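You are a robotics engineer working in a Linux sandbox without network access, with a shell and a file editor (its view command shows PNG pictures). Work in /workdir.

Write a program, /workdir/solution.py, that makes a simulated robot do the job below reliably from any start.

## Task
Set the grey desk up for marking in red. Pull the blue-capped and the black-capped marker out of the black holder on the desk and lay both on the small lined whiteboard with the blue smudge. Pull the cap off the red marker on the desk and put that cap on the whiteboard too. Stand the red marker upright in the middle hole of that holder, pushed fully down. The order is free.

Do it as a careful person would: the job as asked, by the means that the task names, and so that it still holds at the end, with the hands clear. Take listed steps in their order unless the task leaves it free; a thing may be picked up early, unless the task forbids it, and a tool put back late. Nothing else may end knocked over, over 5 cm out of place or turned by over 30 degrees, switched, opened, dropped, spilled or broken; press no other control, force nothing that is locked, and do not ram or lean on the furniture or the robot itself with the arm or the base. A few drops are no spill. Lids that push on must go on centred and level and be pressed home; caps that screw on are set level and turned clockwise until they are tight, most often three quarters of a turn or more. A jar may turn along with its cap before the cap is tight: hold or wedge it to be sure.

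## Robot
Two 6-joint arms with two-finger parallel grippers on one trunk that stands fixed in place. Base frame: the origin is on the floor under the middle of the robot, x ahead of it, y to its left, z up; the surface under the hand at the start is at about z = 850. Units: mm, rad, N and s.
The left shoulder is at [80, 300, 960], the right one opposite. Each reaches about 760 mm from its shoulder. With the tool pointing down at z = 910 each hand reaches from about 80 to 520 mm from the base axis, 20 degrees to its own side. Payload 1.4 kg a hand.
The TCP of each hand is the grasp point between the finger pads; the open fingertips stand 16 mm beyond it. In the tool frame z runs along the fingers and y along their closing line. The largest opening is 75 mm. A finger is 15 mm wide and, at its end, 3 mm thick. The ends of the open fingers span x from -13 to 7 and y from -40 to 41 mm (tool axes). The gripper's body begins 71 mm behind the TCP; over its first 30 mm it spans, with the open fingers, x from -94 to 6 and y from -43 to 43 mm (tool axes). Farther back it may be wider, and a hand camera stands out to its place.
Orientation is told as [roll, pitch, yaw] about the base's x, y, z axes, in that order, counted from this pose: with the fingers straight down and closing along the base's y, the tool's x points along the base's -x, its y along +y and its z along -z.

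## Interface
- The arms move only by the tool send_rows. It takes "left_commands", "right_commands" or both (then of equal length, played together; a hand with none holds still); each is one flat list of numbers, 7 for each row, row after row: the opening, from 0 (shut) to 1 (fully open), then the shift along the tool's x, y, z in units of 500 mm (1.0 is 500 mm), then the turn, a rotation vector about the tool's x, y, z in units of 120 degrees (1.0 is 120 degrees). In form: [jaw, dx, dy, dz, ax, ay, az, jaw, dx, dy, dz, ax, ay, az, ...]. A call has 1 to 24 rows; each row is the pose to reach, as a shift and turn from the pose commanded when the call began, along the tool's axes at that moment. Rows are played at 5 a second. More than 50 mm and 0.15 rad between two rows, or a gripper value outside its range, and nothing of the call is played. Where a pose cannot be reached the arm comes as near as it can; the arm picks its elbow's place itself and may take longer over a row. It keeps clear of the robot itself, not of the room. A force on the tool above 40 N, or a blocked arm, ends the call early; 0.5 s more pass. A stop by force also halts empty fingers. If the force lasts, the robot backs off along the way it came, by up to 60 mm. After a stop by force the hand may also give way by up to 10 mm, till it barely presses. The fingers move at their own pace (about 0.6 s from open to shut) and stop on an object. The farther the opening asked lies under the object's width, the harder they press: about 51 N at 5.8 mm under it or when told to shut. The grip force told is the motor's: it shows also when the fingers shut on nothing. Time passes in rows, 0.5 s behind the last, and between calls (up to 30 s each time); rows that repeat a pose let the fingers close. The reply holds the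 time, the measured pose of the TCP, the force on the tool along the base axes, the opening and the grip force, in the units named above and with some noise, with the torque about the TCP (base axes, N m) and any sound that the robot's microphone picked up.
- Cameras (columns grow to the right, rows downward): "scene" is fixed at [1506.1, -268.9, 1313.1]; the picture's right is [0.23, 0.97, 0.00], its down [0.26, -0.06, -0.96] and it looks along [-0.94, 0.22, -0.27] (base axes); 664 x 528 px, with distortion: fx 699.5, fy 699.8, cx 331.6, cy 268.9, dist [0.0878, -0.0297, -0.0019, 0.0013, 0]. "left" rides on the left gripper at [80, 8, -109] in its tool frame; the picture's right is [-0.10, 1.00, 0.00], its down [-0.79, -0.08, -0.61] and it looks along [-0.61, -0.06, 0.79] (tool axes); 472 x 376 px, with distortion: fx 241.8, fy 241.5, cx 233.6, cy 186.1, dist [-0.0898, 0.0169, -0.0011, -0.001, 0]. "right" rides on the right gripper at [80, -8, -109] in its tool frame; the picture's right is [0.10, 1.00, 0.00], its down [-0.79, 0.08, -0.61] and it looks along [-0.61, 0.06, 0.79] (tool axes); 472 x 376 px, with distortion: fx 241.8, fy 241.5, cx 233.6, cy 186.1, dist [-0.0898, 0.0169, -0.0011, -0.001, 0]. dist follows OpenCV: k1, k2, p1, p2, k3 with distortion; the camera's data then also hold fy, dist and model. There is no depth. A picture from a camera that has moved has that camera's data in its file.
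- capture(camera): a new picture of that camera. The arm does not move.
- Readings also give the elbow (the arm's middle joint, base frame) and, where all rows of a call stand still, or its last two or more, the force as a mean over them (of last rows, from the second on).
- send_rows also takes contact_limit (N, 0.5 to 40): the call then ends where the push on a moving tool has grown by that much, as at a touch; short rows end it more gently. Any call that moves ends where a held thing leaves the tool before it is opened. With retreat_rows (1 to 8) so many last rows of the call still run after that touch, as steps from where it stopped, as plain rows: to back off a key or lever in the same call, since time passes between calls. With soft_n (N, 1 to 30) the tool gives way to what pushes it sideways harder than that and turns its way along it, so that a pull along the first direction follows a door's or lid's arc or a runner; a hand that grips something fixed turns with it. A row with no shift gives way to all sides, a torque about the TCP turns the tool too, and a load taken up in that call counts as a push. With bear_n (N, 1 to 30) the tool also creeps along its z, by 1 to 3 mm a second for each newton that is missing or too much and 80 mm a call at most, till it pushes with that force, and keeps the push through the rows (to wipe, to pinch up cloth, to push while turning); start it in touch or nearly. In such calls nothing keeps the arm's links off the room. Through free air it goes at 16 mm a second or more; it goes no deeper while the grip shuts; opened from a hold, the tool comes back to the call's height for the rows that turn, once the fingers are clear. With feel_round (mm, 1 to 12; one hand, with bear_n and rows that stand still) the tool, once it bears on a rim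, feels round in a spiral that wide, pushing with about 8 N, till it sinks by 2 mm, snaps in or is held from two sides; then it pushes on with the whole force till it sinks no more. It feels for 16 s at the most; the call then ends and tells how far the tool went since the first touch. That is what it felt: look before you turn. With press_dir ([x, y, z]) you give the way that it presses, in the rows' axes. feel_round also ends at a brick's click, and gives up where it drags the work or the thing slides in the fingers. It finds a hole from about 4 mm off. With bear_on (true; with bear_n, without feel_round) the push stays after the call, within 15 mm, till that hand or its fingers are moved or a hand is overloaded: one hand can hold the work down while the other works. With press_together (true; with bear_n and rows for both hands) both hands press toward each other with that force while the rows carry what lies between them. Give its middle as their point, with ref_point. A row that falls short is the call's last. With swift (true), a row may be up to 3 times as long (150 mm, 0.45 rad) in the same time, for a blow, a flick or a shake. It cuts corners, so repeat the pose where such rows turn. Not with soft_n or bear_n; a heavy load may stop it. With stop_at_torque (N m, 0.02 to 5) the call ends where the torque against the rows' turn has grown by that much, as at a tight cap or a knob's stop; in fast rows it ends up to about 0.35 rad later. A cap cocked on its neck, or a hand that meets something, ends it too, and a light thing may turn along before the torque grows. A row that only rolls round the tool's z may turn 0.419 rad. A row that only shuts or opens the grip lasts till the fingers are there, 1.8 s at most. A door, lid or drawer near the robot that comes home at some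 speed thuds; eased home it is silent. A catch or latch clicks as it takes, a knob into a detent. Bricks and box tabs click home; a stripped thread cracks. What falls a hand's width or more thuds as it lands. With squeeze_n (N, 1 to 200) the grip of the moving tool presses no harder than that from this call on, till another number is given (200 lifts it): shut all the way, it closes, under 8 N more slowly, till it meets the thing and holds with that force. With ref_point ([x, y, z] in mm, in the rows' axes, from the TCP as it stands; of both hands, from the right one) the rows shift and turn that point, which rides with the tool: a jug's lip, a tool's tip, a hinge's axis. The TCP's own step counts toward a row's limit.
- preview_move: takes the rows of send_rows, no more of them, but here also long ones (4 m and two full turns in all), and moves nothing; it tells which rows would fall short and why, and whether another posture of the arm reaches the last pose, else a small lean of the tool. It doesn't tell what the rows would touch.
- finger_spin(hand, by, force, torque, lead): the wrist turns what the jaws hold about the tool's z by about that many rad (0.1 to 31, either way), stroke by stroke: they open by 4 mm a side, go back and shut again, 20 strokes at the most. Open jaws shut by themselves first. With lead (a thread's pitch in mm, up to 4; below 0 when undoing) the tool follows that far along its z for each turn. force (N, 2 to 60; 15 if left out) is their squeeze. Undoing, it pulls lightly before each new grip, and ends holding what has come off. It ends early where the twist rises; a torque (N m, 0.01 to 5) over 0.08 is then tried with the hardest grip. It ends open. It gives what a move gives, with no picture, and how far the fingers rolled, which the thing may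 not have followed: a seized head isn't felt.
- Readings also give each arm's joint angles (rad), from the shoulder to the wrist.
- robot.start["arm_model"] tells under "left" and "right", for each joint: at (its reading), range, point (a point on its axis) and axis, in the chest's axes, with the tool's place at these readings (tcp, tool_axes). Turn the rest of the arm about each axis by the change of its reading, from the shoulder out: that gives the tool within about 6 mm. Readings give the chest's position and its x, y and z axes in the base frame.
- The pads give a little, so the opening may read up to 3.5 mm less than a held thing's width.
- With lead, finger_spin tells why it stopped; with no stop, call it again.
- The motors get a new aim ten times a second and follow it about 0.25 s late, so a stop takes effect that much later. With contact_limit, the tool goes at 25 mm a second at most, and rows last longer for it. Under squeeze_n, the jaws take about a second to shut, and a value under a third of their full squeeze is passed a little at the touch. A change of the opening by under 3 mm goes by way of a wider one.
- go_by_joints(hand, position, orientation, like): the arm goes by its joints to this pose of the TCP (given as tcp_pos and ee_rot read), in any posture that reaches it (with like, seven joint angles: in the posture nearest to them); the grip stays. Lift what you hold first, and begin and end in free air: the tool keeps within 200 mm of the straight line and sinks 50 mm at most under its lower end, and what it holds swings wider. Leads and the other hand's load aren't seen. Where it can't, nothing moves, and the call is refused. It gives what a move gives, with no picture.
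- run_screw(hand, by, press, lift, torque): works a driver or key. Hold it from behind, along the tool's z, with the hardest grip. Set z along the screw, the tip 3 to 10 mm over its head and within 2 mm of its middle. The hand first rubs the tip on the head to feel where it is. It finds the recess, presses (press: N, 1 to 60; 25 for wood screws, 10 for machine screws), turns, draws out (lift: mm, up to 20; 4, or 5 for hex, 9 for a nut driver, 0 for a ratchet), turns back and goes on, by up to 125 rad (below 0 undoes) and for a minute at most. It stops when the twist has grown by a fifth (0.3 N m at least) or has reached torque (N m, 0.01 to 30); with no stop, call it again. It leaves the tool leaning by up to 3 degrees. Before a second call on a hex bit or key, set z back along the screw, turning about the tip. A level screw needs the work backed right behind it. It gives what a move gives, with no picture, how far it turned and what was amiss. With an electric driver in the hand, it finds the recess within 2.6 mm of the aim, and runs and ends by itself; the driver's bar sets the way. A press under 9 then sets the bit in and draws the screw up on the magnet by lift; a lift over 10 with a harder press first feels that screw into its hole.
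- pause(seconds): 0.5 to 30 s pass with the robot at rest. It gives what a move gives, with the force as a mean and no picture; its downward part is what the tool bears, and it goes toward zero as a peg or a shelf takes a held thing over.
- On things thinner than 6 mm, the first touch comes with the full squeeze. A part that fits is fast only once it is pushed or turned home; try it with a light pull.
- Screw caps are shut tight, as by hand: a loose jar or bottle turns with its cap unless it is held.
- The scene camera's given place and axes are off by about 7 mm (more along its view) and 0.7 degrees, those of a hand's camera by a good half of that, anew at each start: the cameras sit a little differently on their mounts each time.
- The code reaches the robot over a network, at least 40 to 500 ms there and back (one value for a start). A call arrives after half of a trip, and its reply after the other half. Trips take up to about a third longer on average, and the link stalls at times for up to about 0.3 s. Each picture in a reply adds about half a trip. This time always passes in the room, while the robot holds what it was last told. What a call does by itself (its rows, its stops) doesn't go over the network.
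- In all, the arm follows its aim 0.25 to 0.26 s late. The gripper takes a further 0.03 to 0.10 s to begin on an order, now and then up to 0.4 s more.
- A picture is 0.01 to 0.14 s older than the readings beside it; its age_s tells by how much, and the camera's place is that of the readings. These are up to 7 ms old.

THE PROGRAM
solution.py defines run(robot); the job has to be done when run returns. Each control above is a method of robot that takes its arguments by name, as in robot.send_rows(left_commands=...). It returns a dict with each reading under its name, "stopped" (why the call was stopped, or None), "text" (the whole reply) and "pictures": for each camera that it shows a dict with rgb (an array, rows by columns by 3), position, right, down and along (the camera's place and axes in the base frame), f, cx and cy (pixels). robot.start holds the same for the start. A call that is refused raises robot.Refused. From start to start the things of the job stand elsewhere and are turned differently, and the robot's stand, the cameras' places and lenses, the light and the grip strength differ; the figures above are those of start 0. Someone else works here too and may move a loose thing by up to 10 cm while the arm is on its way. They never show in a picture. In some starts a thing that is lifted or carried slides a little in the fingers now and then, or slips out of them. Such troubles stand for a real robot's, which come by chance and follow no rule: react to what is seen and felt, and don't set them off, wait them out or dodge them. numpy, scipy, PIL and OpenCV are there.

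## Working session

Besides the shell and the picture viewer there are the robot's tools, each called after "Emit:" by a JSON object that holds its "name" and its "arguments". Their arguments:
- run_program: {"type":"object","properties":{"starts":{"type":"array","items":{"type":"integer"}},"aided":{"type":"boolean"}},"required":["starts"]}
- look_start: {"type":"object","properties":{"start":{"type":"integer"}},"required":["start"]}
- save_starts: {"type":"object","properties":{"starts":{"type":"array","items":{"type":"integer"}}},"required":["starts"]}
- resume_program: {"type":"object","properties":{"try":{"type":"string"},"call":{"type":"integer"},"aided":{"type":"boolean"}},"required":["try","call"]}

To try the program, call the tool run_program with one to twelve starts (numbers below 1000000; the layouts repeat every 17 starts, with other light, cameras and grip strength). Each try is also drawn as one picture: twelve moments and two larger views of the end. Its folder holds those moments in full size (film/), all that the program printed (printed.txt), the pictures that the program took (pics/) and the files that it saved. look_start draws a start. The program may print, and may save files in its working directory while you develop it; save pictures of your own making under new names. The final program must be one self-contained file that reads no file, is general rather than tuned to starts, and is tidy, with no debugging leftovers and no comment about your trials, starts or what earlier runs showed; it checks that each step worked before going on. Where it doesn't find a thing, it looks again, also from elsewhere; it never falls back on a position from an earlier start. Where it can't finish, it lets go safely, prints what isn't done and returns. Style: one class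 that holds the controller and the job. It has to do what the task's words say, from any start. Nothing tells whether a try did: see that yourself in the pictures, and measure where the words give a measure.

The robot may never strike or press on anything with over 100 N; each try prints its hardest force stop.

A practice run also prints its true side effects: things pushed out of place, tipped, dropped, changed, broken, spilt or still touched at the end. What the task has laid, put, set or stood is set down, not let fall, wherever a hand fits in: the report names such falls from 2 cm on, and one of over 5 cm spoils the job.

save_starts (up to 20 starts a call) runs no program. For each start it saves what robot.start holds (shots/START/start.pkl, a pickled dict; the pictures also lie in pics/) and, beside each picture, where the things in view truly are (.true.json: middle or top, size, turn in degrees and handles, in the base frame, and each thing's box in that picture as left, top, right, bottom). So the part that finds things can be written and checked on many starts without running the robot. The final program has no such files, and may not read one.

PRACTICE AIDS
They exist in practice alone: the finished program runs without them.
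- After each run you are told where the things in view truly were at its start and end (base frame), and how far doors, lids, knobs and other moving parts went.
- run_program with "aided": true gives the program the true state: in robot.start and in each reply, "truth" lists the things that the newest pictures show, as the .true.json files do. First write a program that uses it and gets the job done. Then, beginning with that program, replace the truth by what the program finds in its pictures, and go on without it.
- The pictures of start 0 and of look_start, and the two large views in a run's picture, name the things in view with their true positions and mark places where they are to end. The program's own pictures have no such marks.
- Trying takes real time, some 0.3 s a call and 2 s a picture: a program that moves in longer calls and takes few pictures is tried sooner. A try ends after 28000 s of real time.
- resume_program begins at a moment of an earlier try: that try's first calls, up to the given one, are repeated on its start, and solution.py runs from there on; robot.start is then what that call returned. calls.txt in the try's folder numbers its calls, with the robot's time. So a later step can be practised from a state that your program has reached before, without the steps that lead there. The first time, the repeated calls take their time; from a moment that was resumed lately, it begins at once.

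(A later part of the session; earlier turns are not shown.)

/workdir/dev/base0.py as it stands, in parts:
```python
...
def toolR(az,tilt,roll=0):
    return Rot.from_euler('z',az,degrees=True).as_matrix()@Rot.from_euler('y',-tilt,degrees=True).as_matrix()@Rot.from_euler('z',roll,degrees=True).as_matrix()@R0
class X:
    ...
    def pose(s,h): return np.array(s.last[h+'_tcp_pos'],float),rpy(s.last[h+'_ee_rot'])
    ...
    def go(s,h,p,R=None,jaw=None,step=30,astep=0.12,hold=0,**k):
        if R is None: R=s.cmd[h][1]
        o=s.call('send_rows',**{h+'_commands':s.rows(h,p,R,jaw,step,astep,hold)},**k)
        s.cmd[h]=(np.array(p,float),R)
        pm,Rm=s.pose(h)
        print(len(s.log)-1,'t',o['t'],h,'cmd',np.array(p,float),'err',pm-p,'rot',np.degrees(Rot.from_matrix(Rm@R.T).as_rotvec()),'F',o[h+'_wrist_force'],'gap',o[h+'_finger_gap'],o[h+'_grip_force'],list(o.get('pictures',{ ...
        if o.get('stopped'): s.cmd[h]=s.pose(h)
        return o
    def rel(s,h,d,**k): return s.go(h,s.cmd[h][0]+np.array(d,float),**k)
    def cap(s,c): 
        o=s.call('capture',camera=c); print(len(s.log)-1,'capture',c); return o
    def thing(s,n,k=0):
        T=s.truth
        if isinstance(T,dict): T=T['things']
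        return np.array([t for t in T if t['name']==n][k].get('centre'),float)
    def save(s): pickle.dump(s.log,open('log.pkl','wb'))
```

View /tmp/m.png

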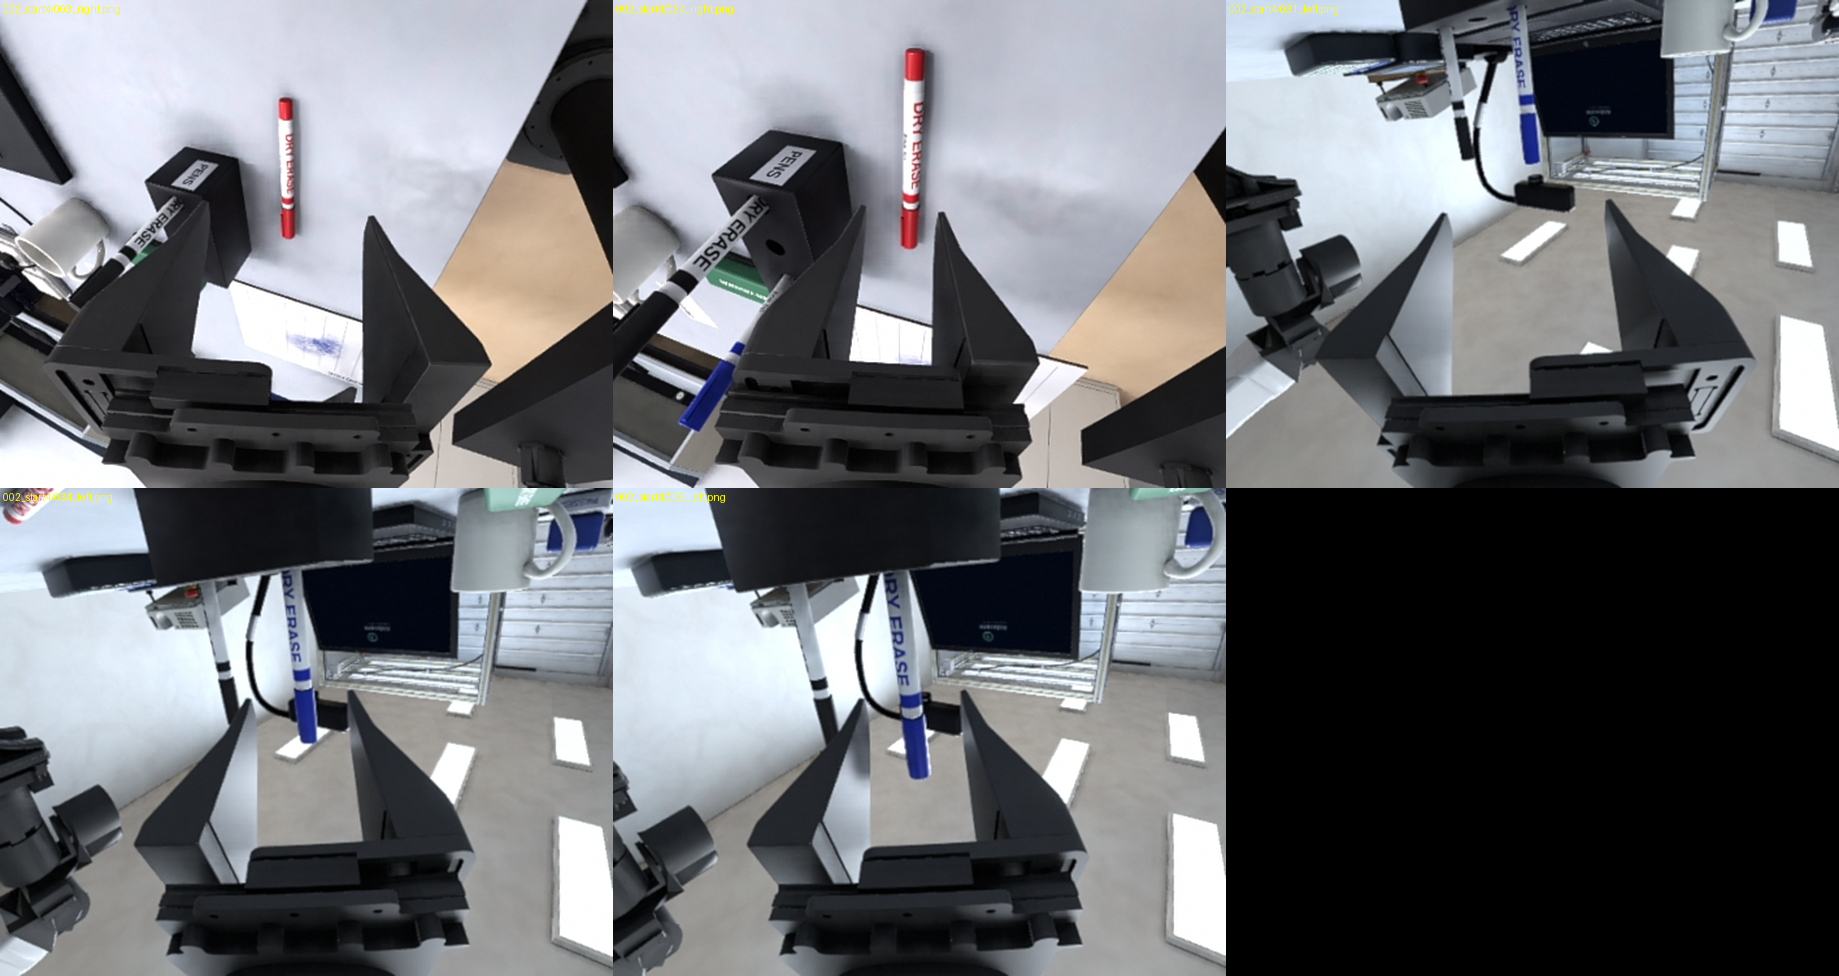

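View /tmp/m2.png

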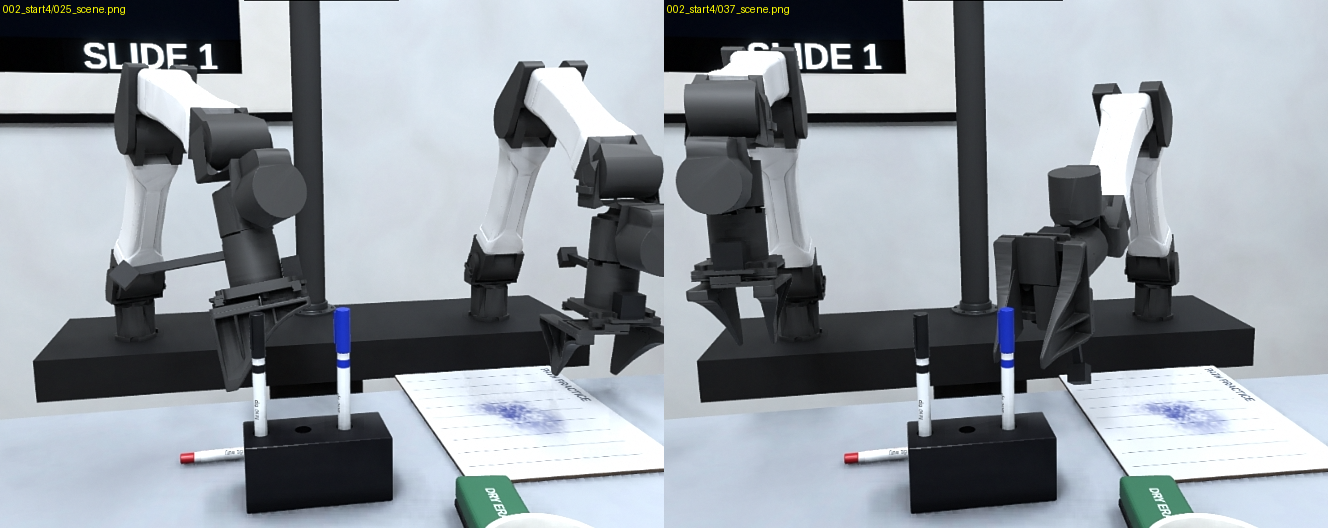

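```bash
cd /workdir/dev; cat > vis0.py <<'EOF'
import numpy as np, cv2, pickle, json
from PIL import Image
def proj(pic,P):
    P=np.atleast_2d(np.array(P,float))
    R=np.array([pic['right'],pic['down'],pic['along']]); c=(P-pic['position'])@R.T
    x=c[:,0]/c[:,2]; y=c[:,1]/c[:,2]; k1,k2,p1,p2,k3=pic['dist']; r2=x*x+y*y; s=1+k1*r2+k2*r2*r2
    return np.c_[pic['f']*(x*s+2*p1*x*y+p2*(r2+2*x*x))+pic['cx'],pic['fy']*(y*s+p1*(r2+2*y*y)+2*p2*x*y)+pic['cy']]
def load(path):
    p=json.load(open(path.replace('.png','.json'))); p={k:(np.array(v) if isinstance(v,list) else v) for k,v in p.items()}
    p['rgb']=np.array(Image.open(path).convert('RGB')); return p
def wire(pic,hx,hy,S=3):
    im=cv2.resize(pic['rgb'],None,fx=S,fy=S,interpolation=cv2.INTER_CUBIC)
    def line(a,b,col=(0,255,0)):
        q=proj(pic,np.linspace(a,b,10)); cv2.polylines(im,[np.int32((q+.5)*S-.5)],False,col,1)
    for z in (850,912):
        C=[(hx+a*30,hy+b*66,z) for a,b in((1,1),(1,-1),(-1,-1),(-1,1))]
        for i in range(4): line(C[i],C[(i+1)%4]); line(C[i],(*C[i][:2],850))
    line((hx,hy-50,912),(hx,hy-50,1024)); line((hx,hy+27,912),(hx,hy+27,1024))
    line((hx-81,hy-130,856),(hx-81,hy+12,856))
    return im
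EOF
python3 -c "
from vis0 import *
P='../runs/002_start4/pics/'
ims=[wire(load(P+n),600,-70,2)[:752,:944] for n in ['003_right.png','024_right.png','034_left.png','000_left.png']]
Image.fromarray(np.vstack([np.hstack(ims[:2]),np.hstack(ims[2:])])).save('/tmp/m.png')
a=Image.open(P+'024_right.png').crop((190,20,270,210)).resize((400,950),Image.BICUBIC)
b=Image.open(P+'036_left.png').crop((190,50,270,240)).resize((400,950),Image.BICUBIC)
c=Image.open(P+'025_scene.png').crop((170,290,400,520)).resize((950,950),Image.BICUBIC)
Image.fromarray(np.hstack([a,b,c])).save('/tmp/m2.png')
"
```

```text
(no output)
```

View /tmp/m.png

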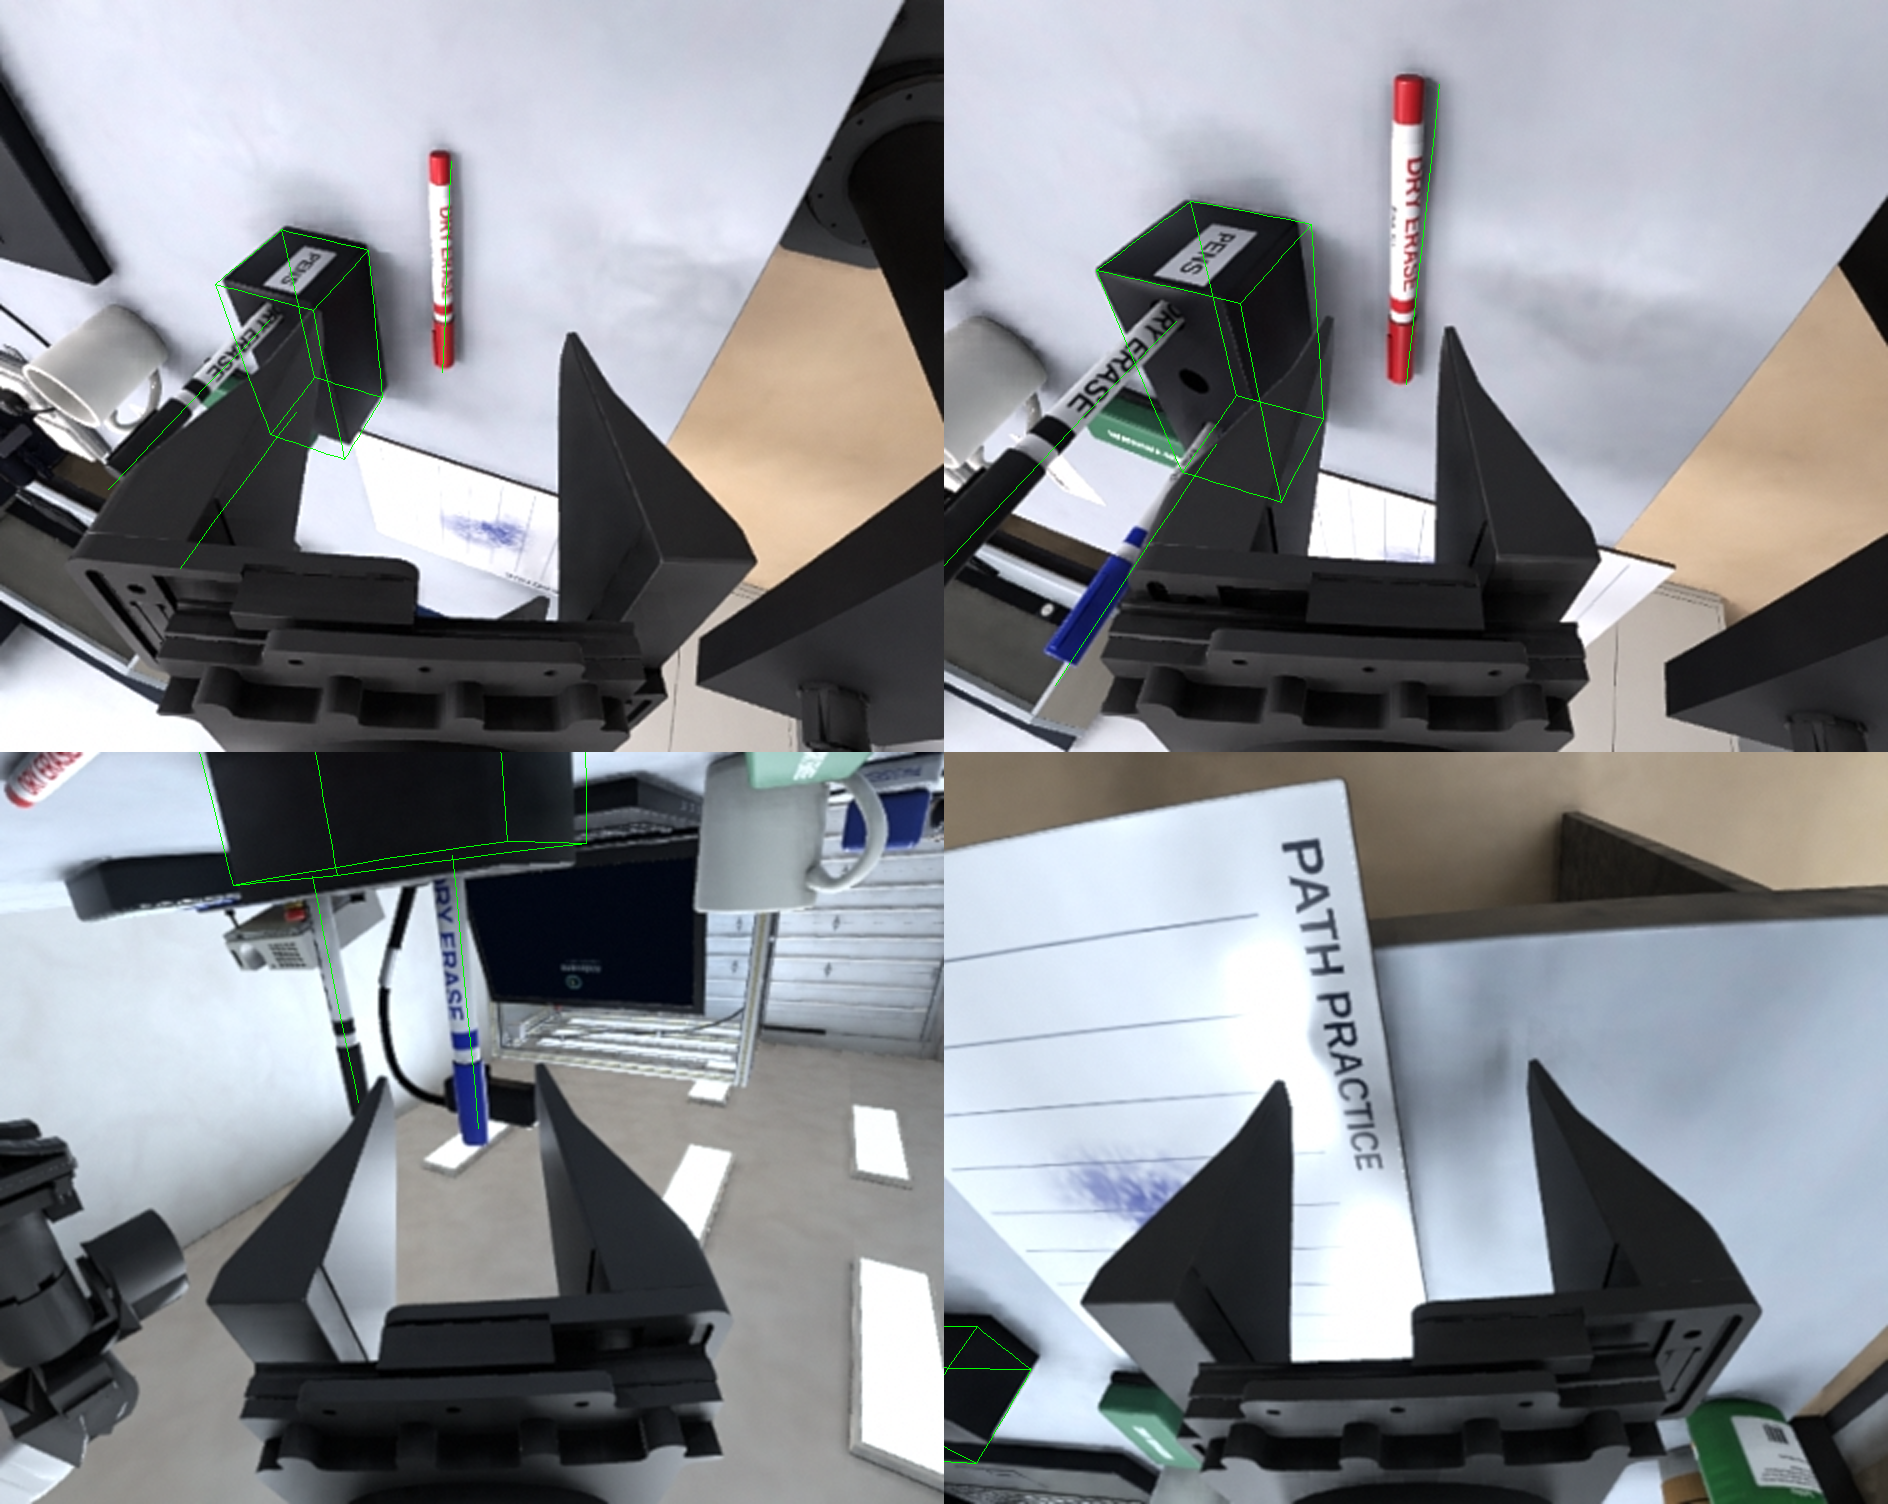

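View /tmp/m2.png

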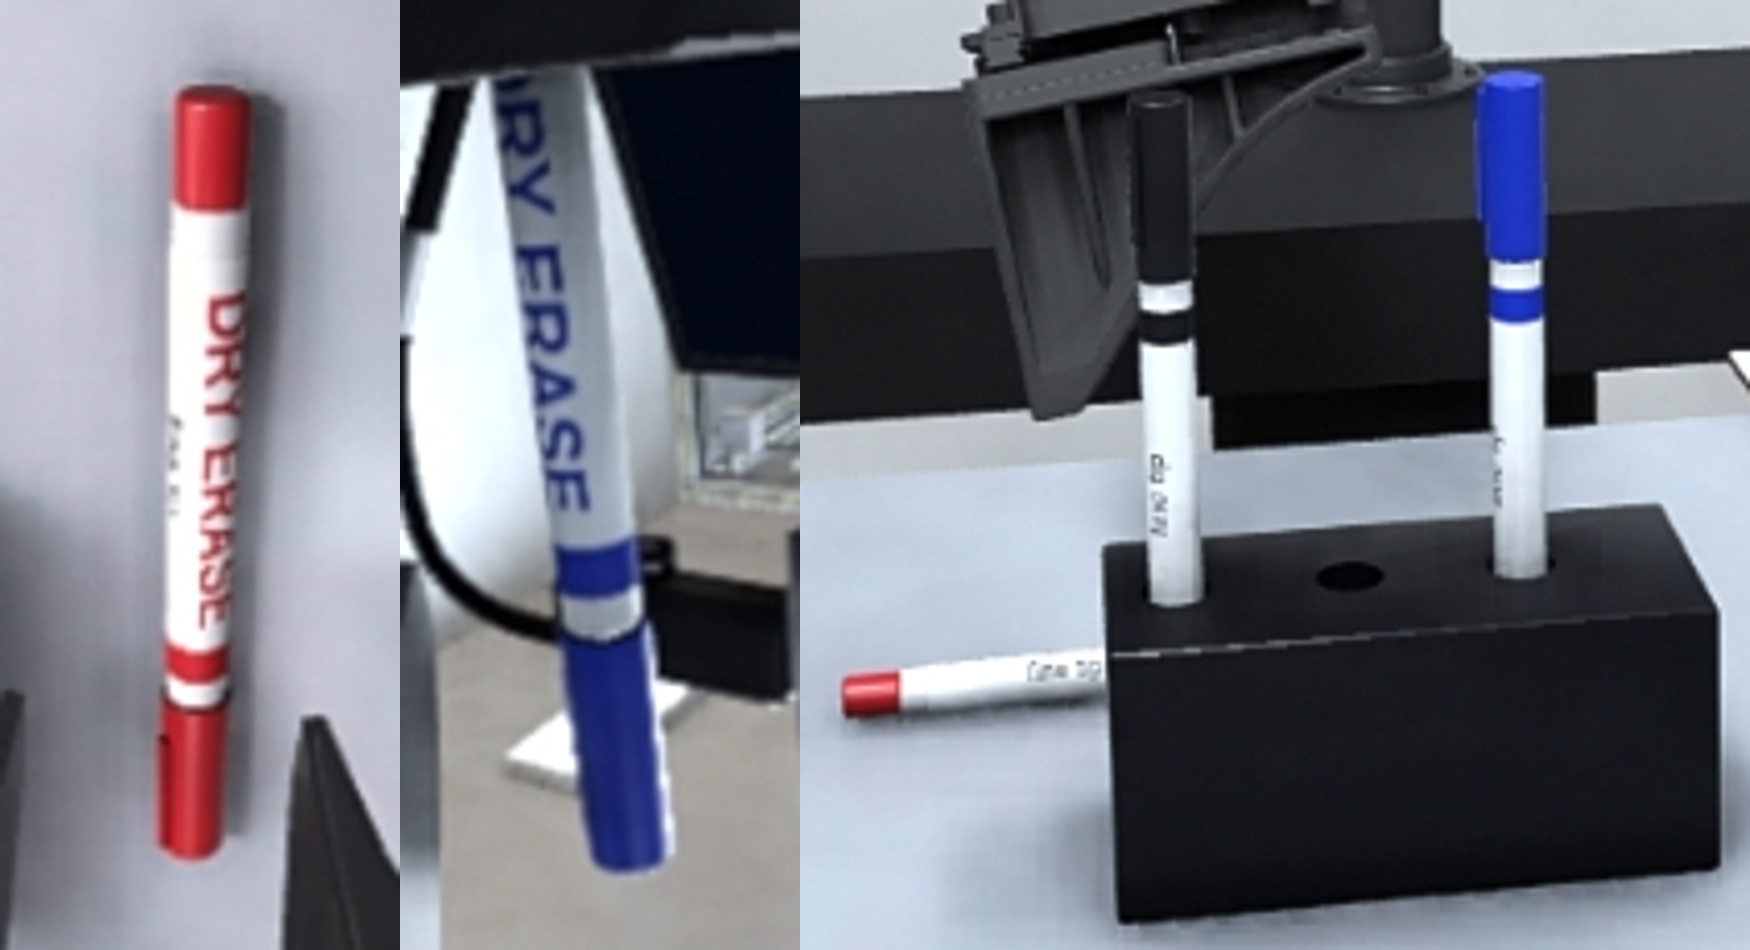

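```bash
cd /workdir/dev; cat >> base0.py <<'EOF'
    def fine(s,h,p,R=None,n=2,**k):
        p=np.array(p,float)
        s.go(h,p,R,**k)
        for i in range(n):
            e=p-s.pose(h)[0]
            if np.linalg.norm(e)<1.2: break
            s.rel(h,e)
    def tr(s,*names):
        T=s.log[-1][2].get('truth') or []
        for t in T:
            if any(n==t['name'] for n in names) and 'centre' in t: print('      T',t['name'],t['centre'],t['yaw'],t['tilt'],t['foot_top_z'])
EOF
cat > e2.py <<'EOF'
def run(robot):
    x=X(robot)
    try:
        red=x.thing('red marker'); wb=x.thing('lap whiteboard')
        x.go('left',[400,300,990])
        for k,n in enumerate(('blue marker','black marker')):
            m=x.thing(n)
            az=np.degrees(np.arctan2(m[1]-300,m[0]-60)); R=toolR(az,85)
            g=np.array([m[0],m[1],968])-R[:,2]*8
            x.go('left',g-R[:,2]*140+[0,0,30],R,jaw=0.55)
            x.go('left',g-R[:,2]*50,R)
            x.fine('left',g,R)
            x.cap('left'); x.cap('scene')
            x.rel('left',[0,0,0],jaw=0,hold=3); x.tr(n,'desk marker holder')
            x.cap('left')
            for i in range(8):
                o=x.rel('left',[0,0,4],hold=2); x.tr(n,'desk marker holder')
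                for l in o['text'].split('\n'):
                    if 'sound' in l or 'hear' in l: print(l)
            x.rel('left',[0,0,25]); x.tr(n,'desk marker holder')
            x.cap('left'); x.cap('scene')
            x.rel('left',-R[:,2]*130); x.tr(n)
            p=np.array([wb[0]-10,wb[1]+30-60*k,930]); az=np.degrees(np.arctan2(p[1]-300,p[0]-60))
            x.go('left',p,toolR(az,-5)); x.tr(n)
            x.cap('left'); x.cap('scene')
            x.rel('left',[0,0,-45])
            o=x.rel('left',[0,0,-30],contact_limit=5,step=5); x.tr(n); print(o['text'][:300])
            x.cap('left'); x.cap('scene')
            x.rel('left',[0,0,0],jaw=0.35,hold=3); x.tr(n)
            x.rel('left',[0,0,70]); x.tr(n)
            x.cap('left')
        x.go('left',[400,300,960],toolR(0,0))
        x.go('right',[400,-300,960])
        R=Rot.from_euler('x',-15,degrees=True).as_matrix()@toolR(0,8,90)
        g=np.array([red[0],red[1]+10,857])-R[:,2]*9
        x.go('right',g-R[:,2]*80,R,jaw=0.45)
        x.cap('right')
        x.fine('right',g-R[:,2]*18,R)
        x.cap('right')
        o=x.rel('right',R[:,2]*35,contact_limit=5,step=5); print(o['text'][:300])
        x.cap('right'); x.cap('scene')
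        x.rel('right',[0,0,0],jaw=0,hold=3); x.tr('red marker')
        x.cap('right')
        x.rel('right',[-20,0,100]); x.tr('red marker')
        x.cap('right'); x.cap('scene')
        hole=x.thing('desk marker holder')+[0,-11.5,31]
        az=np.degrees(np.arctan2(hole[1]+300,hole[0]-60))
        x.go('right',hole+[-10,0,100],toolR(az,75)); x.tr('red marker')
        x.cap('right'); x.cap('scene')
    finally:
        x.save()
EOF
cat base0.py e2.py > ../solution.py
```

```text
(no output)
```

Emit:
{"name": "run_program", "arguments": {"starts": [4], "aided": true}}

```text
start 4: the program ran to its end; ended at 89 s after 82 calls; force stops 0; side effects: none; picture: runs/003_start4/film.png
truly, at the start (base frame, mm): blue marker middle [600.0, -43.0, 948.0], turned -90.0 degrees; lap whiteboard middle [466.0, 182.0, 852.0], turned 0.0 degrees; black marker middle [600.0, -120.0, 948.0], turned -50.0 degrees; red marker middle [519.0, -134.0, 856.0], turned 0.0 degrees; lap whiteboard top [466.0, 182.0, 855.0], turned 0.0 degrees; desk marker holder second hole top [600.0, -81.0, 882.0], turned -90.0 degrees; marker cap middle [519.0, -78.0, 857.0], turned 0.0 degrees; marker cap middle [600.0, -120.0, 1004.0], turned -50.0 degrees; desk marker holder middle [600.0, -70.0, 881.0], turned -90.0 degrees; marker cap middle [600.0, -43.0, 1004.0], turned -90.0 degrees; board eraser middle [710.0, 65.0, 865.0], turned -6.0 degrees; board cleaner spray middle [720.0, 505.0, 962.0], turned 60.0 degrees; pendant reset key middle [752.0, -534.0, 897.0], slid to -0.0 (shut 0.0, open 2.0)
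truly, at the end (base frame, mm): blue marker middle [442.0, 211.0, 861.0], turned -102.0 degrees; lap whiteboard middle [466.0, 182.0, 852.0], turned 0.0 degrees; black marker middle [444.0, 149.0, 861.0], turned -110.0 degrees; red marker middle [519.0, -134.0, 856.0], turned 0.0 degrees; lap whiteboard top [466.0, 182.0, 855.0], turned 0.0 degrees; desk marker holder second hole top [616.0, -72.0, 882.0], turned -83.0 degrees; desk marker holder middle [615.0, -61.0, 881.0], turned -83.0 degrees; marker cap middle [519.0, -78.0, 857.0], turned 0.0 degrees; marker cap middle [497.0, 198.0, 862.0], turned -102.0 degrees; board eraser middle [710.0, 65.0, 865.0], turned -6.0 degrees; marker cap middle [496.0, 128.0, 862.0], turned -110.0 degrees; mug middle [855.0, 50.0, 897.0], turned 110.0 degrees; board cleaner spray trigger middle [705.0, 478.0, 1030.0], turned to -0.0 degrees (shut 0.0, open 20.0); laptop space bar middle [949.0, -212.0, 875.0], slid to -0.0 (shut 0.0, open 2.0); board cleaner spray middle [720.0, 505.0, 962.0], turned 60.0 degrees; black laptop middle [974.0, -222.0, 862.0], turned -89.0 degrees
truly, parts that move: pendant reset key slides from 0 (shut) to 2 (open) mm: -0 at the start, -0 to -0 on the way, -0 at the end; laptop space bar slides from 0 (shut) to 2 (open) mm: -0 at the start, -0 to -0 on the way, -0 at the end; board cleaner spray trigger turns from 0 (shut) to 20 (open) degrees: -0 at the start, -0 to -0 on the way, -0 at the end
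t 68.3 left cmd [458.1 144.2 881.3] err [ 0.4 -0.1 -0.1] rot [ 0.09 -0.09 -0.06] F [1.3, 0.0, 0.8] gap 26.2 0.0 []
      T black marker [444.0, 149.0, 861.0] -110.0 89 [853.0, 869.0]
62 t 69.6 left cmd [458.1 144.2 951.3] err [ -1.3   1.2 -20.9] rot [-0.1  -0.58  0.05] F [-5.6, 2.6, -1.2] gap 26.2 0.0 []
      T black marker [444.0, 149.0, 861.0] -110.0 89 [853.0, 869.0]
63 capture left
64 t 71.7 left cmd [400. 300. 960.] err [ -0.1   0.5 -26.4] rot [-0.11 -0.23  0.11] F [0.6, -1.5, 0.6] gap 26.2 0.0 []
65 t 73.0 right cmd [ 400. -300.  960.] err [-0.9  0.2 -5.9] rot [-0.01  0.86 -0.06] F [1.4, -0.1, -2.2] gap 75.2 0.1 []
66 t 75.5 right cmd [ 506.61 -101.19  942.13] err [-48.61 -87.11   8.57] rot [  8.22  -2.12 -38.79] F [-6.4, -2.4, -1.8] gap 33.9 0.2 []
67 capture right
68 t 77.1 right cmd [ 515.24 -117.08  882.83] err [-52.84 -79.12   7.47] rot [  8.48  -2.43 -38.39] F [-4.0, -0.3, 0.2] gap 33.9 0.0 []
69 t 78.4 right cmd [568.08 -37.96 875.35] err [ -63.38 -144.14   11.15] rot [  7.56  -1.86 -38.4 ] F [11.3, 4.7, 0.7] gap 33.9 0.0 []
70 t 79.3 right cmd [578.63  27.06 871.68] err [ -71.43 -208.06   16.42] rot [  8.    -2.38 -38.32] F [5.9, 2.9, 1.3] gap 33.9 0.1 []
71 capture right
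STOPPED 72 stopped in row 2 (right hand): the force on the tool changed by as much as was asked; the commanded pose now lies on the row's line, as far along as the tool got
72 t 80.7 right cmd [583.5   18.09 838.2 ] err [ -77.4  -200.19   47.4 ] rot [  7.83  -2.33 -38.44] F [2.6, 0.3, 0.8] gap 33.9 0.0 []
t: 80.7
left_tcp_pos: [399.8, 300.4, 933.6]
left_ee_rot: [-0.002, -0.004, 0.002]
left_wrist_force: [0.3, 0.1, -0.3]
left_ft_torque: [0.01, -0.02, 0.02]
left_finger_gap: 26.2
left_grip_force: 0.0
left_joint angles: [-0.002, 0.438, 0.0, 1.473, 1.227, 1.569, 0.0]
left_elbow: [191.4, 298.7, 1201.2]
righ
73 capture right
74 capture scene
75 t 83.0 right cmd [ 506.1 -182.1  885.6] err [-1.5 -0.5 -3.5] rot [-0.11  0.23 -0.01] F [-2.1, 0.3, -1.1] gap 0.1 39.8 []
      T red marker [519.0, -134.0, 856.0] 0.0 89 [848.0, 864.0]
76 capture right
77 t 84.2 right cmd [ 486.1 -182.1  985.6] err [ 15.1  -1.9 -91.4] rot [-0.17  0.43  0.09] F [6.1, 2.9, 0.1] gap 0.1 39.9 []
      T red marker [519.0, -134.0, 856.0] 0.0 89 [848.0, 864.0]
78 capture right
79 capture scene
80 t 87.9 right cmd [ 590.   -81.5 1012. ] err [ 16.3  -3.1 -76.1] rot [-0.17 -1.2   0.11] F [3.7, -0.4, 2.6] gap 0.1 39.7 []
      T red marker [519.0, -134.0, 856.0] 0.0 89 [848.0, 864.0]
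81 capture right
82 capture scene
```

```bash
cd /workdir; head -130 runs/003_start4/printed.txt | cut -c1-200
```

```text
1 t 1.4 left cmd [400. 300. 990.] err [ 0.1  0.5 -0.6] rot [0.   0.17 0.17] F [-1.0, -0.8, -1.4] gap 75.1 0.0 []
2 t 4.9 left cmd [ 475.55   36.05 1010.9 ] err [1.75 0.45 4.9 ] rot [-0.49 -0.08  0.01] F [0.1, 0.9, 1.5] gap 41.1 0.1 []
3 t 6.4 left cmd [551.23 -12.02 973.06] err [-2.33  1.42 -0.96] rot [-0.15  0.46 -0.1 ] F [-6.1, 4.6, 1.5] gap 41.1 0.0 []
4 t 7.5 left cmd [593.27 -38.73 968.7 ] err [-1.77  2.03  4.5 ] rot [-0.7  -0.42 -0.16] F [-6.5, 5.3, 1.2] gap 41.1 0.1 []
5 t 8.4 left cmd [595.05 -40.75 964.19] err [-1.45  2.05  2.21] rot [-0.46 -0.03 -0.1 ] F [-3.8, 3.0, 1.5] gap 41.1 0.1 []
6 t 9.3 left cmd [594.72 -40.78 966.49] err [-1.12  1.18  1.81] rot [-0.46 -0.03 -0.1 ] F [-2.6, 2.3, 0.7] gap 41.1 0.1 []
7 capture left
8 capture scene
9 t 11.5 left cmd [594.72 -40.78 966.49] err [-1.32  0.68  1.81] rot [-0.48 -0.21 -0.28] F [-3.3, 2.9, 0.4] gap 9.4 51.7 []
      T blue marker [601.0, -41.0, 948.0] -93.0 1 [882.0, 1014.0]
      T desk marker holder [600.0, -70.0, 881.0] -90.0 0 [850.0, 912.0]
10 capture left
11 t 13.0 left cmd [594.72 -40.78 970.49] err [-1.12  0.68 -1.99] rot [-0.41 -0.12 -0.22] F [-3.6, 1.9, -0.8] gap 9.4 51.5 []
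      T blue marker [601.0, -41.0, 948.0] -93.0 0 [882.0, 1014.0]
      T desk marker holder [600.0, -70.0, 881.0] -90.0 0 [850.0, 912.0]
12 t 14.3 left cmd [594.72 -40.78 974.49] err [-0.62  0.38 -5.89] rot [-0.26  0.13 -0.28] F [-1.1, 1.8, -1.6] gap 9.4 52.2 []
      T blue marker [602.0, -42.0, 948.0] -93.0 0 [882.0, 1014.0]
      T desk marker holder [600.0, -70.0, 881.0] -90.0 0 [850.0, 912.0]
13 t 15.6 left cmd [594.72 -40.78 978.49] err [-0.22  0.08 -9.59] rot [-0.02  0.51 -0.28] F [-1.6, 0.7, -2.5] gap 9.4 52.3 []
      T blue marker [602.0, -42.0, 948.0] -93.0 0 [882.0, 1014.0]
      T desk marker holder [600.0, -70.0, 881.0] -90.0 0 [850.0, 912.0]
14 t 16.9 left cmd [594.72 -40.78 982.49] err [ -0.02   0.48 -12.99] rot [ 0.19  0.86 -0.28] F [0.0, 0.7, -3.4] gap 9.4 52.2 []
      T blue marker [602.0, -42.0, 948.0] -93.0 1 [882.0, 1014.0]
      T desk marker holder [600.0, -70.0, 881.0] -90.0 0 [850.0, 912.0]
15 t 18.1 left cmd [594.72 -40.78 986.49] err [ -1.02   0.38 -14.39] rot [ 0.28  1.   -0.39] F [0.3, 0.9, -2.9] gap 9.4 51.6 []
      T blue marker [601.0, -42.0, 951.0] -93.0 1 [885.0, 1017.0]
      T desk marker holder [600.0, -70.0, 881.0] -90.0 0 [850.0, 912.0]
16 t 19.4 left cmd [594.72 -40.78 990.49] err [ -1.02  -0.22 -15.19] rot [ 0.35  1.1  -0.39] F [0.5, -0.6, -3.0] gap 9.4 51.7 []
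      T blue marker [601.0, -42.0, 954.0] -93.0 1 [888.0, 1020.0]
      T desk marker holder [600.0, -70.0, 881.0] -90.0 0 [850.0, 912.0]
17 t 20.7 left cmd [594.72 -40.78 994.49] err [ -1.02   0.08 -15.29] rot [ 0.35  1.1  -0.39] F [0.8, -0.1, -3.2] gap 9.4 51.9 []
      T blue marker [601.0, -42.0, 958.0] -93.0 1 [892.0, 1024.0]
      T desk marker holder [600.0, -70.0, 881.0] -90.0 0 [850.0, 912.0]
18 t 22.0 left cmd [594.72 -40.78 998.49] err [ -0.32  -0.22 -13.49] rot [ 0.29  1.   -0.39] F [-0.5, 1.0, -1.9] gap 9.4 52.2 []
      T blue marker [601.0, -43.0, 964.0] -93.0 1 [898.0, 1030.0]
      T desk marker holder [600.0, -70.0, 881.0] -90.0 0 [850.0, 912.0]
19 t 23.1 left cmd [ 594.72  -40.78 1023.49] err [  0.78  -0.52 -11.99] rot [ 0.37  1.08 -0.22] F [-4.8, 4.5, -1.5] gap 9.4 51.8 []
      T blue marker [603.0, -42.0, 990.0] -93.0 1 [924.0, 1057.0]
      T desk marker holder [600.0, -70.0, 881.0] -90.0 0 [850.0, 912.0]
20 capture left
21 capture scene
22 t 25.3 left cmd [ 485.4    28.66 1034.82] err [ 2.7  -1.66 -5.92] rot [0.21 0.78 0.  ] F [4.8, -2.5, -1.2] gap 9.4 52.1 []
      T blue marker [495.0, 25.0, 1009.0] -93.0 1 [943.0, 1075.0]
23 t 28.8 left cmd [456. 212. 930.] err [-3.2 -3.7  1.7] rot [-0.24 -0.55 -0.07] F [-10.3, 2.2, -2.5] gap 9.2 51.7 []
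      T blue marker [438.0, 211.0, 921.0] -102.0 88 [912.0, 931.0]
24 capture left
25 capture scene
26 t 30.4 left cmd [456. 212. 885.] err [ 1.7 -4.7  5.5] rot [-0.49 -1.14 -0.06] F [1.1, -1.0, 1.2] gap 9.2 51.7 []
STOPPED 27 stopped in row 6 (left hand): the force on the tool changed by as much as was asked; the commanded pose now lies on the row's line, as far along as the tool got
27 t 32.3 left cmd [456. 212. 855.] err [ 0.9 -4.7 17.4] rot [-0.44 -0.92 -0.06] F [-1.1, -0.5, -0.3] gap 9.2 51.7 []
      T blue marker [442.0, 211.0, 862.0] -102.0 89 [854.0, 871.0]
t: 32.3
left_tcp_pos: [456.9, 207.3, 872.4]
left_ee_rot: [-0.004, 0.07, -0.22]
left_wrist_force: [-1.1, -0.5, -0.3]
left_ft_torque: [0.01, 0.05, 0.01]
left_finger_gap: 9.2
left_grip_force: 51.7
left_joint angles: [0.227, 0.845, 0.0, 1.07, 1.297, 1.567, 0.007]
left_elbow: [271.9, 250.7, 1135.2]
right
28 capture left
29 capture scene
30 t 34.5 left cmd [456.9 207.3 872.4] err [-0.2  0.4  0.2] rot [ 0.03  0.11 -0.  ] F [-4.0, 0.6, -0.8] gap 26.3 0.1 []
      T blue marker [442.0, 211.0, 861.0] -102.0 89 [853.0, 869.0]
31 t 35.8 left cmd [456.9 207.3 942.4] err [  0.5  -0.4 -11.1] rot [-0.08 -0.34 -0.11] F [-0.1, 0.7, -1.4] gap 26.3 0.0 []
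      T blue marker [442.0, 211.0, 861.0] -102.0 89 [853.0, 869.0]
32 capture left
33 t 39.5 left cmd [ 483.62  -29.48 1010.9 ] err [-0.02  1.88 -3.2 ] rot [-0.39 -0.45  0.  ] F [-0.4, 0.4, 1.9] gap 41.1 0.1 []
34 t 41.0 left cmd [554.39 -84.53 973.06] err [-0.79  2.43 -2.16] rot [-0.58 -0.67 -0.17] F [-6.9, 5.8, 2.6] gap 41.1 0.1 []
35 t 42.1 left cmd [ 593.71 -115.11  968.7 ] err [-0.01  2.21 -1.3 ] rot [-0.58 -0.67 -0.17] F [-8.1, 5.8, 0.8] gap 41.1 0.0 []
36 t 43.0 left cmd [ 593.72 -117.31  969.99] err [ 0.88  2.91 -0.19] rot [-0.65 -0.76 -0.17] F [-3.9, 4.2, 0.7] gap 41.1 0.1 []
37 t 43.8 left cmd [ 592.83 -118.02  968.89] err [1.17 2.82 0.91] rot [-0.64 -0.77 -0.11] F [-2.7, 2.8, 1.0] gap 41.1 0.2 []
38 capture left
39 capture scene
40 t 46.2 left cmd [ 592.83 -118.02  968.89] err [0.57 1.72 0.21] rot [-0.68 -0.74 -0.34] F [-4.0, 2.5, 1.4] gap 9.6 52.1 []
      T black marker [602.0, -118.0, 948.0] -53.0 0 [882.0, 1014.0]
      T desk marker holder [600.0, -70.0, 881.0] -90.0 0 [850.0, 912.0]
41 capture left
42 t 47.8 left cmd [ 592.83 -118.02  972.89] err [ 0.47  1.62 -3.79] rot [-0.61 -0.65 -0.34] F [-3.5, 2.6, 0.0] gap 9.6 52.2 []
      T black marker [602.0, -118.0, 948.0] -53.0 1 [882.0, 1014.0]
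      T desk marker holder [600.0, -70.0, 881.0] -90.0 0 [850.0, 912.0]
43 t 49.0 left cmd [ 592.83 -118.02  976.89] err [ 0.47  1.42 -7.49] rot [-0.54 -0.56 -0.28] F [-2.7, 1.7, -1.3] gap 9.6 51.9 []
      T black marker [602.0, -118.0, 948.0] -53.0 1 [882.0, 1014.0]
      T desk marker holder [600.0, -70.0, 881.0] -90.0 0 [850.0, 912.0]
44 t 50.4 left cmd [ 592.83 -118.02  980.89] err [  0.67   1.22 -11.29] rot [-0.4  -0.38 -0.34] F [-1.6, 0.7, -2.0] gap 9.5 52.1 []
      T black marker [602.0, -119.0, 948.0] -53.0 1 [882.0, 1014.0]
      T desk marker holder [600.0, -70.0, 881.0] -90.0 0 [850.0, 912.0]
45 t 51.8 left cmd [ 592.83 -118.02  984.89] err [  0.57   1.12 -15.09] rot [-0.26 -0.2  -0.39] F [0.2, 0.0, -2.1] gap 9.5 52.4 []
      T black marker [602.0, -119.0, 948.0] -53.0 1 [882.0, 1014.0]
      T desk marker holder [600.0, -70.0, 881.0] -90.0 0 [850.0, 912.0]
46 t 53.0 left cmd [ 592.83 -118.02  988.89] err [ -0.13   1.02 -18.69] rot [ 0.05  0.22 -0.45] F [-0.2, 0.4, -2.2] gap 9.5 51.8 []
      T black marker [600.0, -119.0, 948.0] -54.0 1 [882.0, 1014.0]
      T desk marker holder [600.0, -70.0, 881.0] -90.0 0 [850.0, 912.0]
47 t 54.3 left cmd [ 592.83 -118.02  992.89] err [ -0.63   0.82 -21.89] rot [ 0.23  0.44 -0.51] F [0.5, 0.0, -2.0] gap 9.5 51.8 []
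      T black marker [600.0, -119.0, 949.0] -54.0 1 [883.0, 1015.0]
      T desk marker holder [600.0, -70.0, 881.0] -90.0 0 [850.0, 912.0]
48 t 55.6 left cmd [ 592.83 -118.02  996.89] err [ -0.73   0.92 -22.89] rot [ 0.43  0.72 -0.51] F [0.8, -1.0, -2.8] gap 9.5 52.1 []
      T black marker [600.0, -119.0, 952.0] -54.0 2 [885.0, 1018.0]
      T desk marker holder [600.0, -69.0, 881.0] -90.0 0 [850.0, 912.0]
49 t 56.9 left cmd [ 592.83 -118.02 1000.89] err [ -0.33   0.62 -24.29] rot [ 0.54  0.86 -0.57] F [0.3, -0.6, -3.2] gap 9.5 51.7 []
      T black marker [600.0, -120.0, 954.0] -54.0 2 [888.0, 1020.0]
      T desk marker holder [600.0, -69.0, 881.0] -90.0 0 [850.0, 912.0]
50 t 57.8 left cmd [ 592.83 -118.02 1025.89] err [ -1.03   1.12 -20.39] rot [ 0.35  0.64 -0.51] F [-0.1, 0.6, -2.5] gap 9.5 51.8 []
      T black marker [599.0, -119.0, 983.0] -54.0 2 [917.0, 1049.0]
      T desk marker holder [600.0, -69.0, 881.0] -90.0 0 [850.0, 912.0]
51 capture left
52 capture scene
53 t 60.0 left cmd [ 490.6   -38.51 1037.22] err [  2.1    0.71 -14.32] rot [ 0.36  0.63 -0.34] F [4.7, -3.6, -0.6] gap 9.5 51.3 []
      T black marker [498.0, -42.0, 1003.0] -54.0 1 [937.0, 1069.0]
54 t 63.5 left cmd [456. 152. 930.] err [-1.7 -5.  -3.8] rot [-1.49 -2.82 -0.34] F [-5.1, 1.4, -1.2] gap 9.5 52.0 []
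      T black marker [440.0, 151.0, 915.0] -100.0 87 [904.0, 925.0]
55 capture left
56 capture scene
57 t 65.0 left cmd [456. 152. 885.] err [ 3.2 -7.5 -1. ] rot [-1.64 -3.2  -0.4 ] F [-1.5, 0.1, 2.3] gap 9.5 52.8 []
STOPPED 58 stopped in row 2 (left hand): the force on the tool changed by as much as was asked; the commanded pose now lies on the row's line, as far along as the tool got
58 t 66.1 left cmd [456. 152. 855.] err [ 2.1 -7.8 26.3] rot [-1.62 -2.83 -0.45] F [0.4, -1.1, -1.0] gap 9.5 52.2 []
      T black marker [444.0, 150.0, 870.0] -100.0 87 [859.0, 880.0]
t: 66.1
left_tcp_pos: [458.1, 144.2, 881.3]
left_ee_rot: [-0.009, 0.031, -0.366]
left_wrist_force: [0.4, -1.1, -1.0]
left_ft_torque: [0.01, 0.01, -0.01]
left_finger_gap: 9.5
left_grip_force: 52.2
left_joint angles: [0.37, 0.899, 0.0, 0.929, 1.346, 1.562, 0.003]
left_elbow: [270.6, 218.9, 1126.2]
rig
59 capture left
60 capture scene
```

```bash
cd /workdir; python3 -c "
import pickle
L=pickle.load(open('runs/003_start4/log.pkl','rb'))
for i in (31,62,64,65,66,68,72,75,77,80):
    n,k,o=L[i]; h='left' if 'left_commands' in k else 'right'
    print(i,n,len(k[h+'_commands'])//7,o['t'],o['stopped'],o[h+'_tcp_pos'],o[h+'_ee_rot'],o[h+'_joint angles'],[l for l in o['text'].split('\n') if not l.startswith(('left_','right_','chest','t:'))])
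"; P=runs/003_start4/pics; ls $P | grep png | tr '\n' ' '
```

```text
31 send_rows 3 35.8 None [457.4, 206.9, 931.3] [-0.004, 0.064, -0.222] [0.227, 0.845, 0.0, 0.834, 1.527, 1.567, 0.005] ['left hand out of reach, approached as far as the arm can: row 3 (row 3: joint 4 at its end (1 is at the shoulder); short by 8.0 mm and 0.0 rad)', "left joints allow a turn about the tool's z of: [2.094, -2.094]"]
62 send_rows 3 69.6 None [456.8, 145.4, 930.4] [-0.007, 0.021, -0.365] [0.368, 0.901, 0.0, 0.728, 1.534, 1.564, 0.002] ['left hand out of reach, approached as far as the arm can: row 3 (row 3: joint 4 at its end (1 is at the shoulder); short by 25.0 mm and 0.0 rad)', "left joints allow a turn about the tool's z of: [2.094, -2.094]"]
64 send_rows 6 71.7 None [399.9, 300.5, 933.6] [-0.002, -0.004, 0.002] [-0.002, 0.438, 0.0, 1.473, 1.227, 1.569, 0.0] ["left joints allow a turn about the tool's z of: [2.094, -2.094]"]
65 send_rows 3 73.0 None [399.1, -299.8, 954.1] [-0.005, 0.029, 0.009] [0.003, 0.463, 0.0, 1.361, 1.347, 1.576, -0.005] ["right joints allow a turn about the tool's z of: [2.094, -2.094]"]
66 send_rows 14 75.5 None [458.0, -188.3, 950.7] [-0.127, 0.117, 0.895] [0.393, 0.799, 0.0, 0.855, 1.527, 1.74, -0.508] ['right hand out of reach, approached as far as the arm can: row 9 (row 9: joint 4 at its end (1 is at the shoulder); short by 17.0 mm and 0.122 rad)', "right joints allow a turn about the tool's z of: [0.175, -1.571]"]
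68 send_rows 3 77.1 None [462.4, -196.2, 890.3] [-0.131, 0.111, 0.901] [0.374, 0.784, 0.0, 1.122, 1.267, 1.74, -0.532] ["right joints allow a turn about the tool's z of: [2.618, -1.571]"]
72 send_rows 8 80.7 stopped in row 2 (right hand): the force on the tool changed by as much as was asked; the commanded pose now lies on the row's line, as far along as the tool got [506.1, -182.1, 885.6] [-0.133, 0.122, 0.9] [0.37, 1.107, 0.0, 0.546, 1.525, 1.747, -0.536] ["right joints allow a turn about the tool's z of: [0.175, -1.396]", "stopped in row 2 (right hand): the force on the tool changed by as much as was asked; the commanded pose now lies on the row's line, as far along as the tool got"]
75 send_rows 4 83.0 None [504.6, -182.6, 882.1] [-0.131, 0.126, 0.9] [0.37, 1.091, 0.0, 0.592, 1.499, 1.747, -0.536] ["right joints allow a turn about the tool's z of: [0.175, -1.396]"]
77 send_rows 4 84.2 None [501.2, -184.0, 894.2] [-0.129, 0.129, 0.902] [0.37, 1.082, 0.0, 0.564, 1.543, 1.747, -0.536] ['right hand out of reach, approached as far as the arm can: row 1 (row 1: joint 4 at its end (1 is at the shoulder); short by 9.0 mm and 0.0 rad)', "right joints allow a turn about the tool's z of: [0.0, -1.396]"]
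80 send_rows 13 87.9 None [606.3, -84.6, 935.9] [-0.044, -1.327, 0.429] [0.374, 0.559, 0.0, 1.878, -0.621, 1.559, -0.014] ["right joints allow a turn about the tool's z of: [2.094, -1.92]"]
000_left.png 000_right.png 000_scene.png 008_left.png 009_scene.png 011_left.png 023_left.png 024_scene.png 028_left.png 029_scene.png 032_left.png 033_scene.png 036_left.png 043_left.png 044_scene.png 046_left.png 058_left.png 059_scene.png 063_left.png 064_scene.png 067_left.png 068_scene.png 071_left.png 076_right.png 081_right.png 083_right.png 084_scene.png 086_right.png 088_right.png 089_scene.png 091_right.png 092_scene.png 
```

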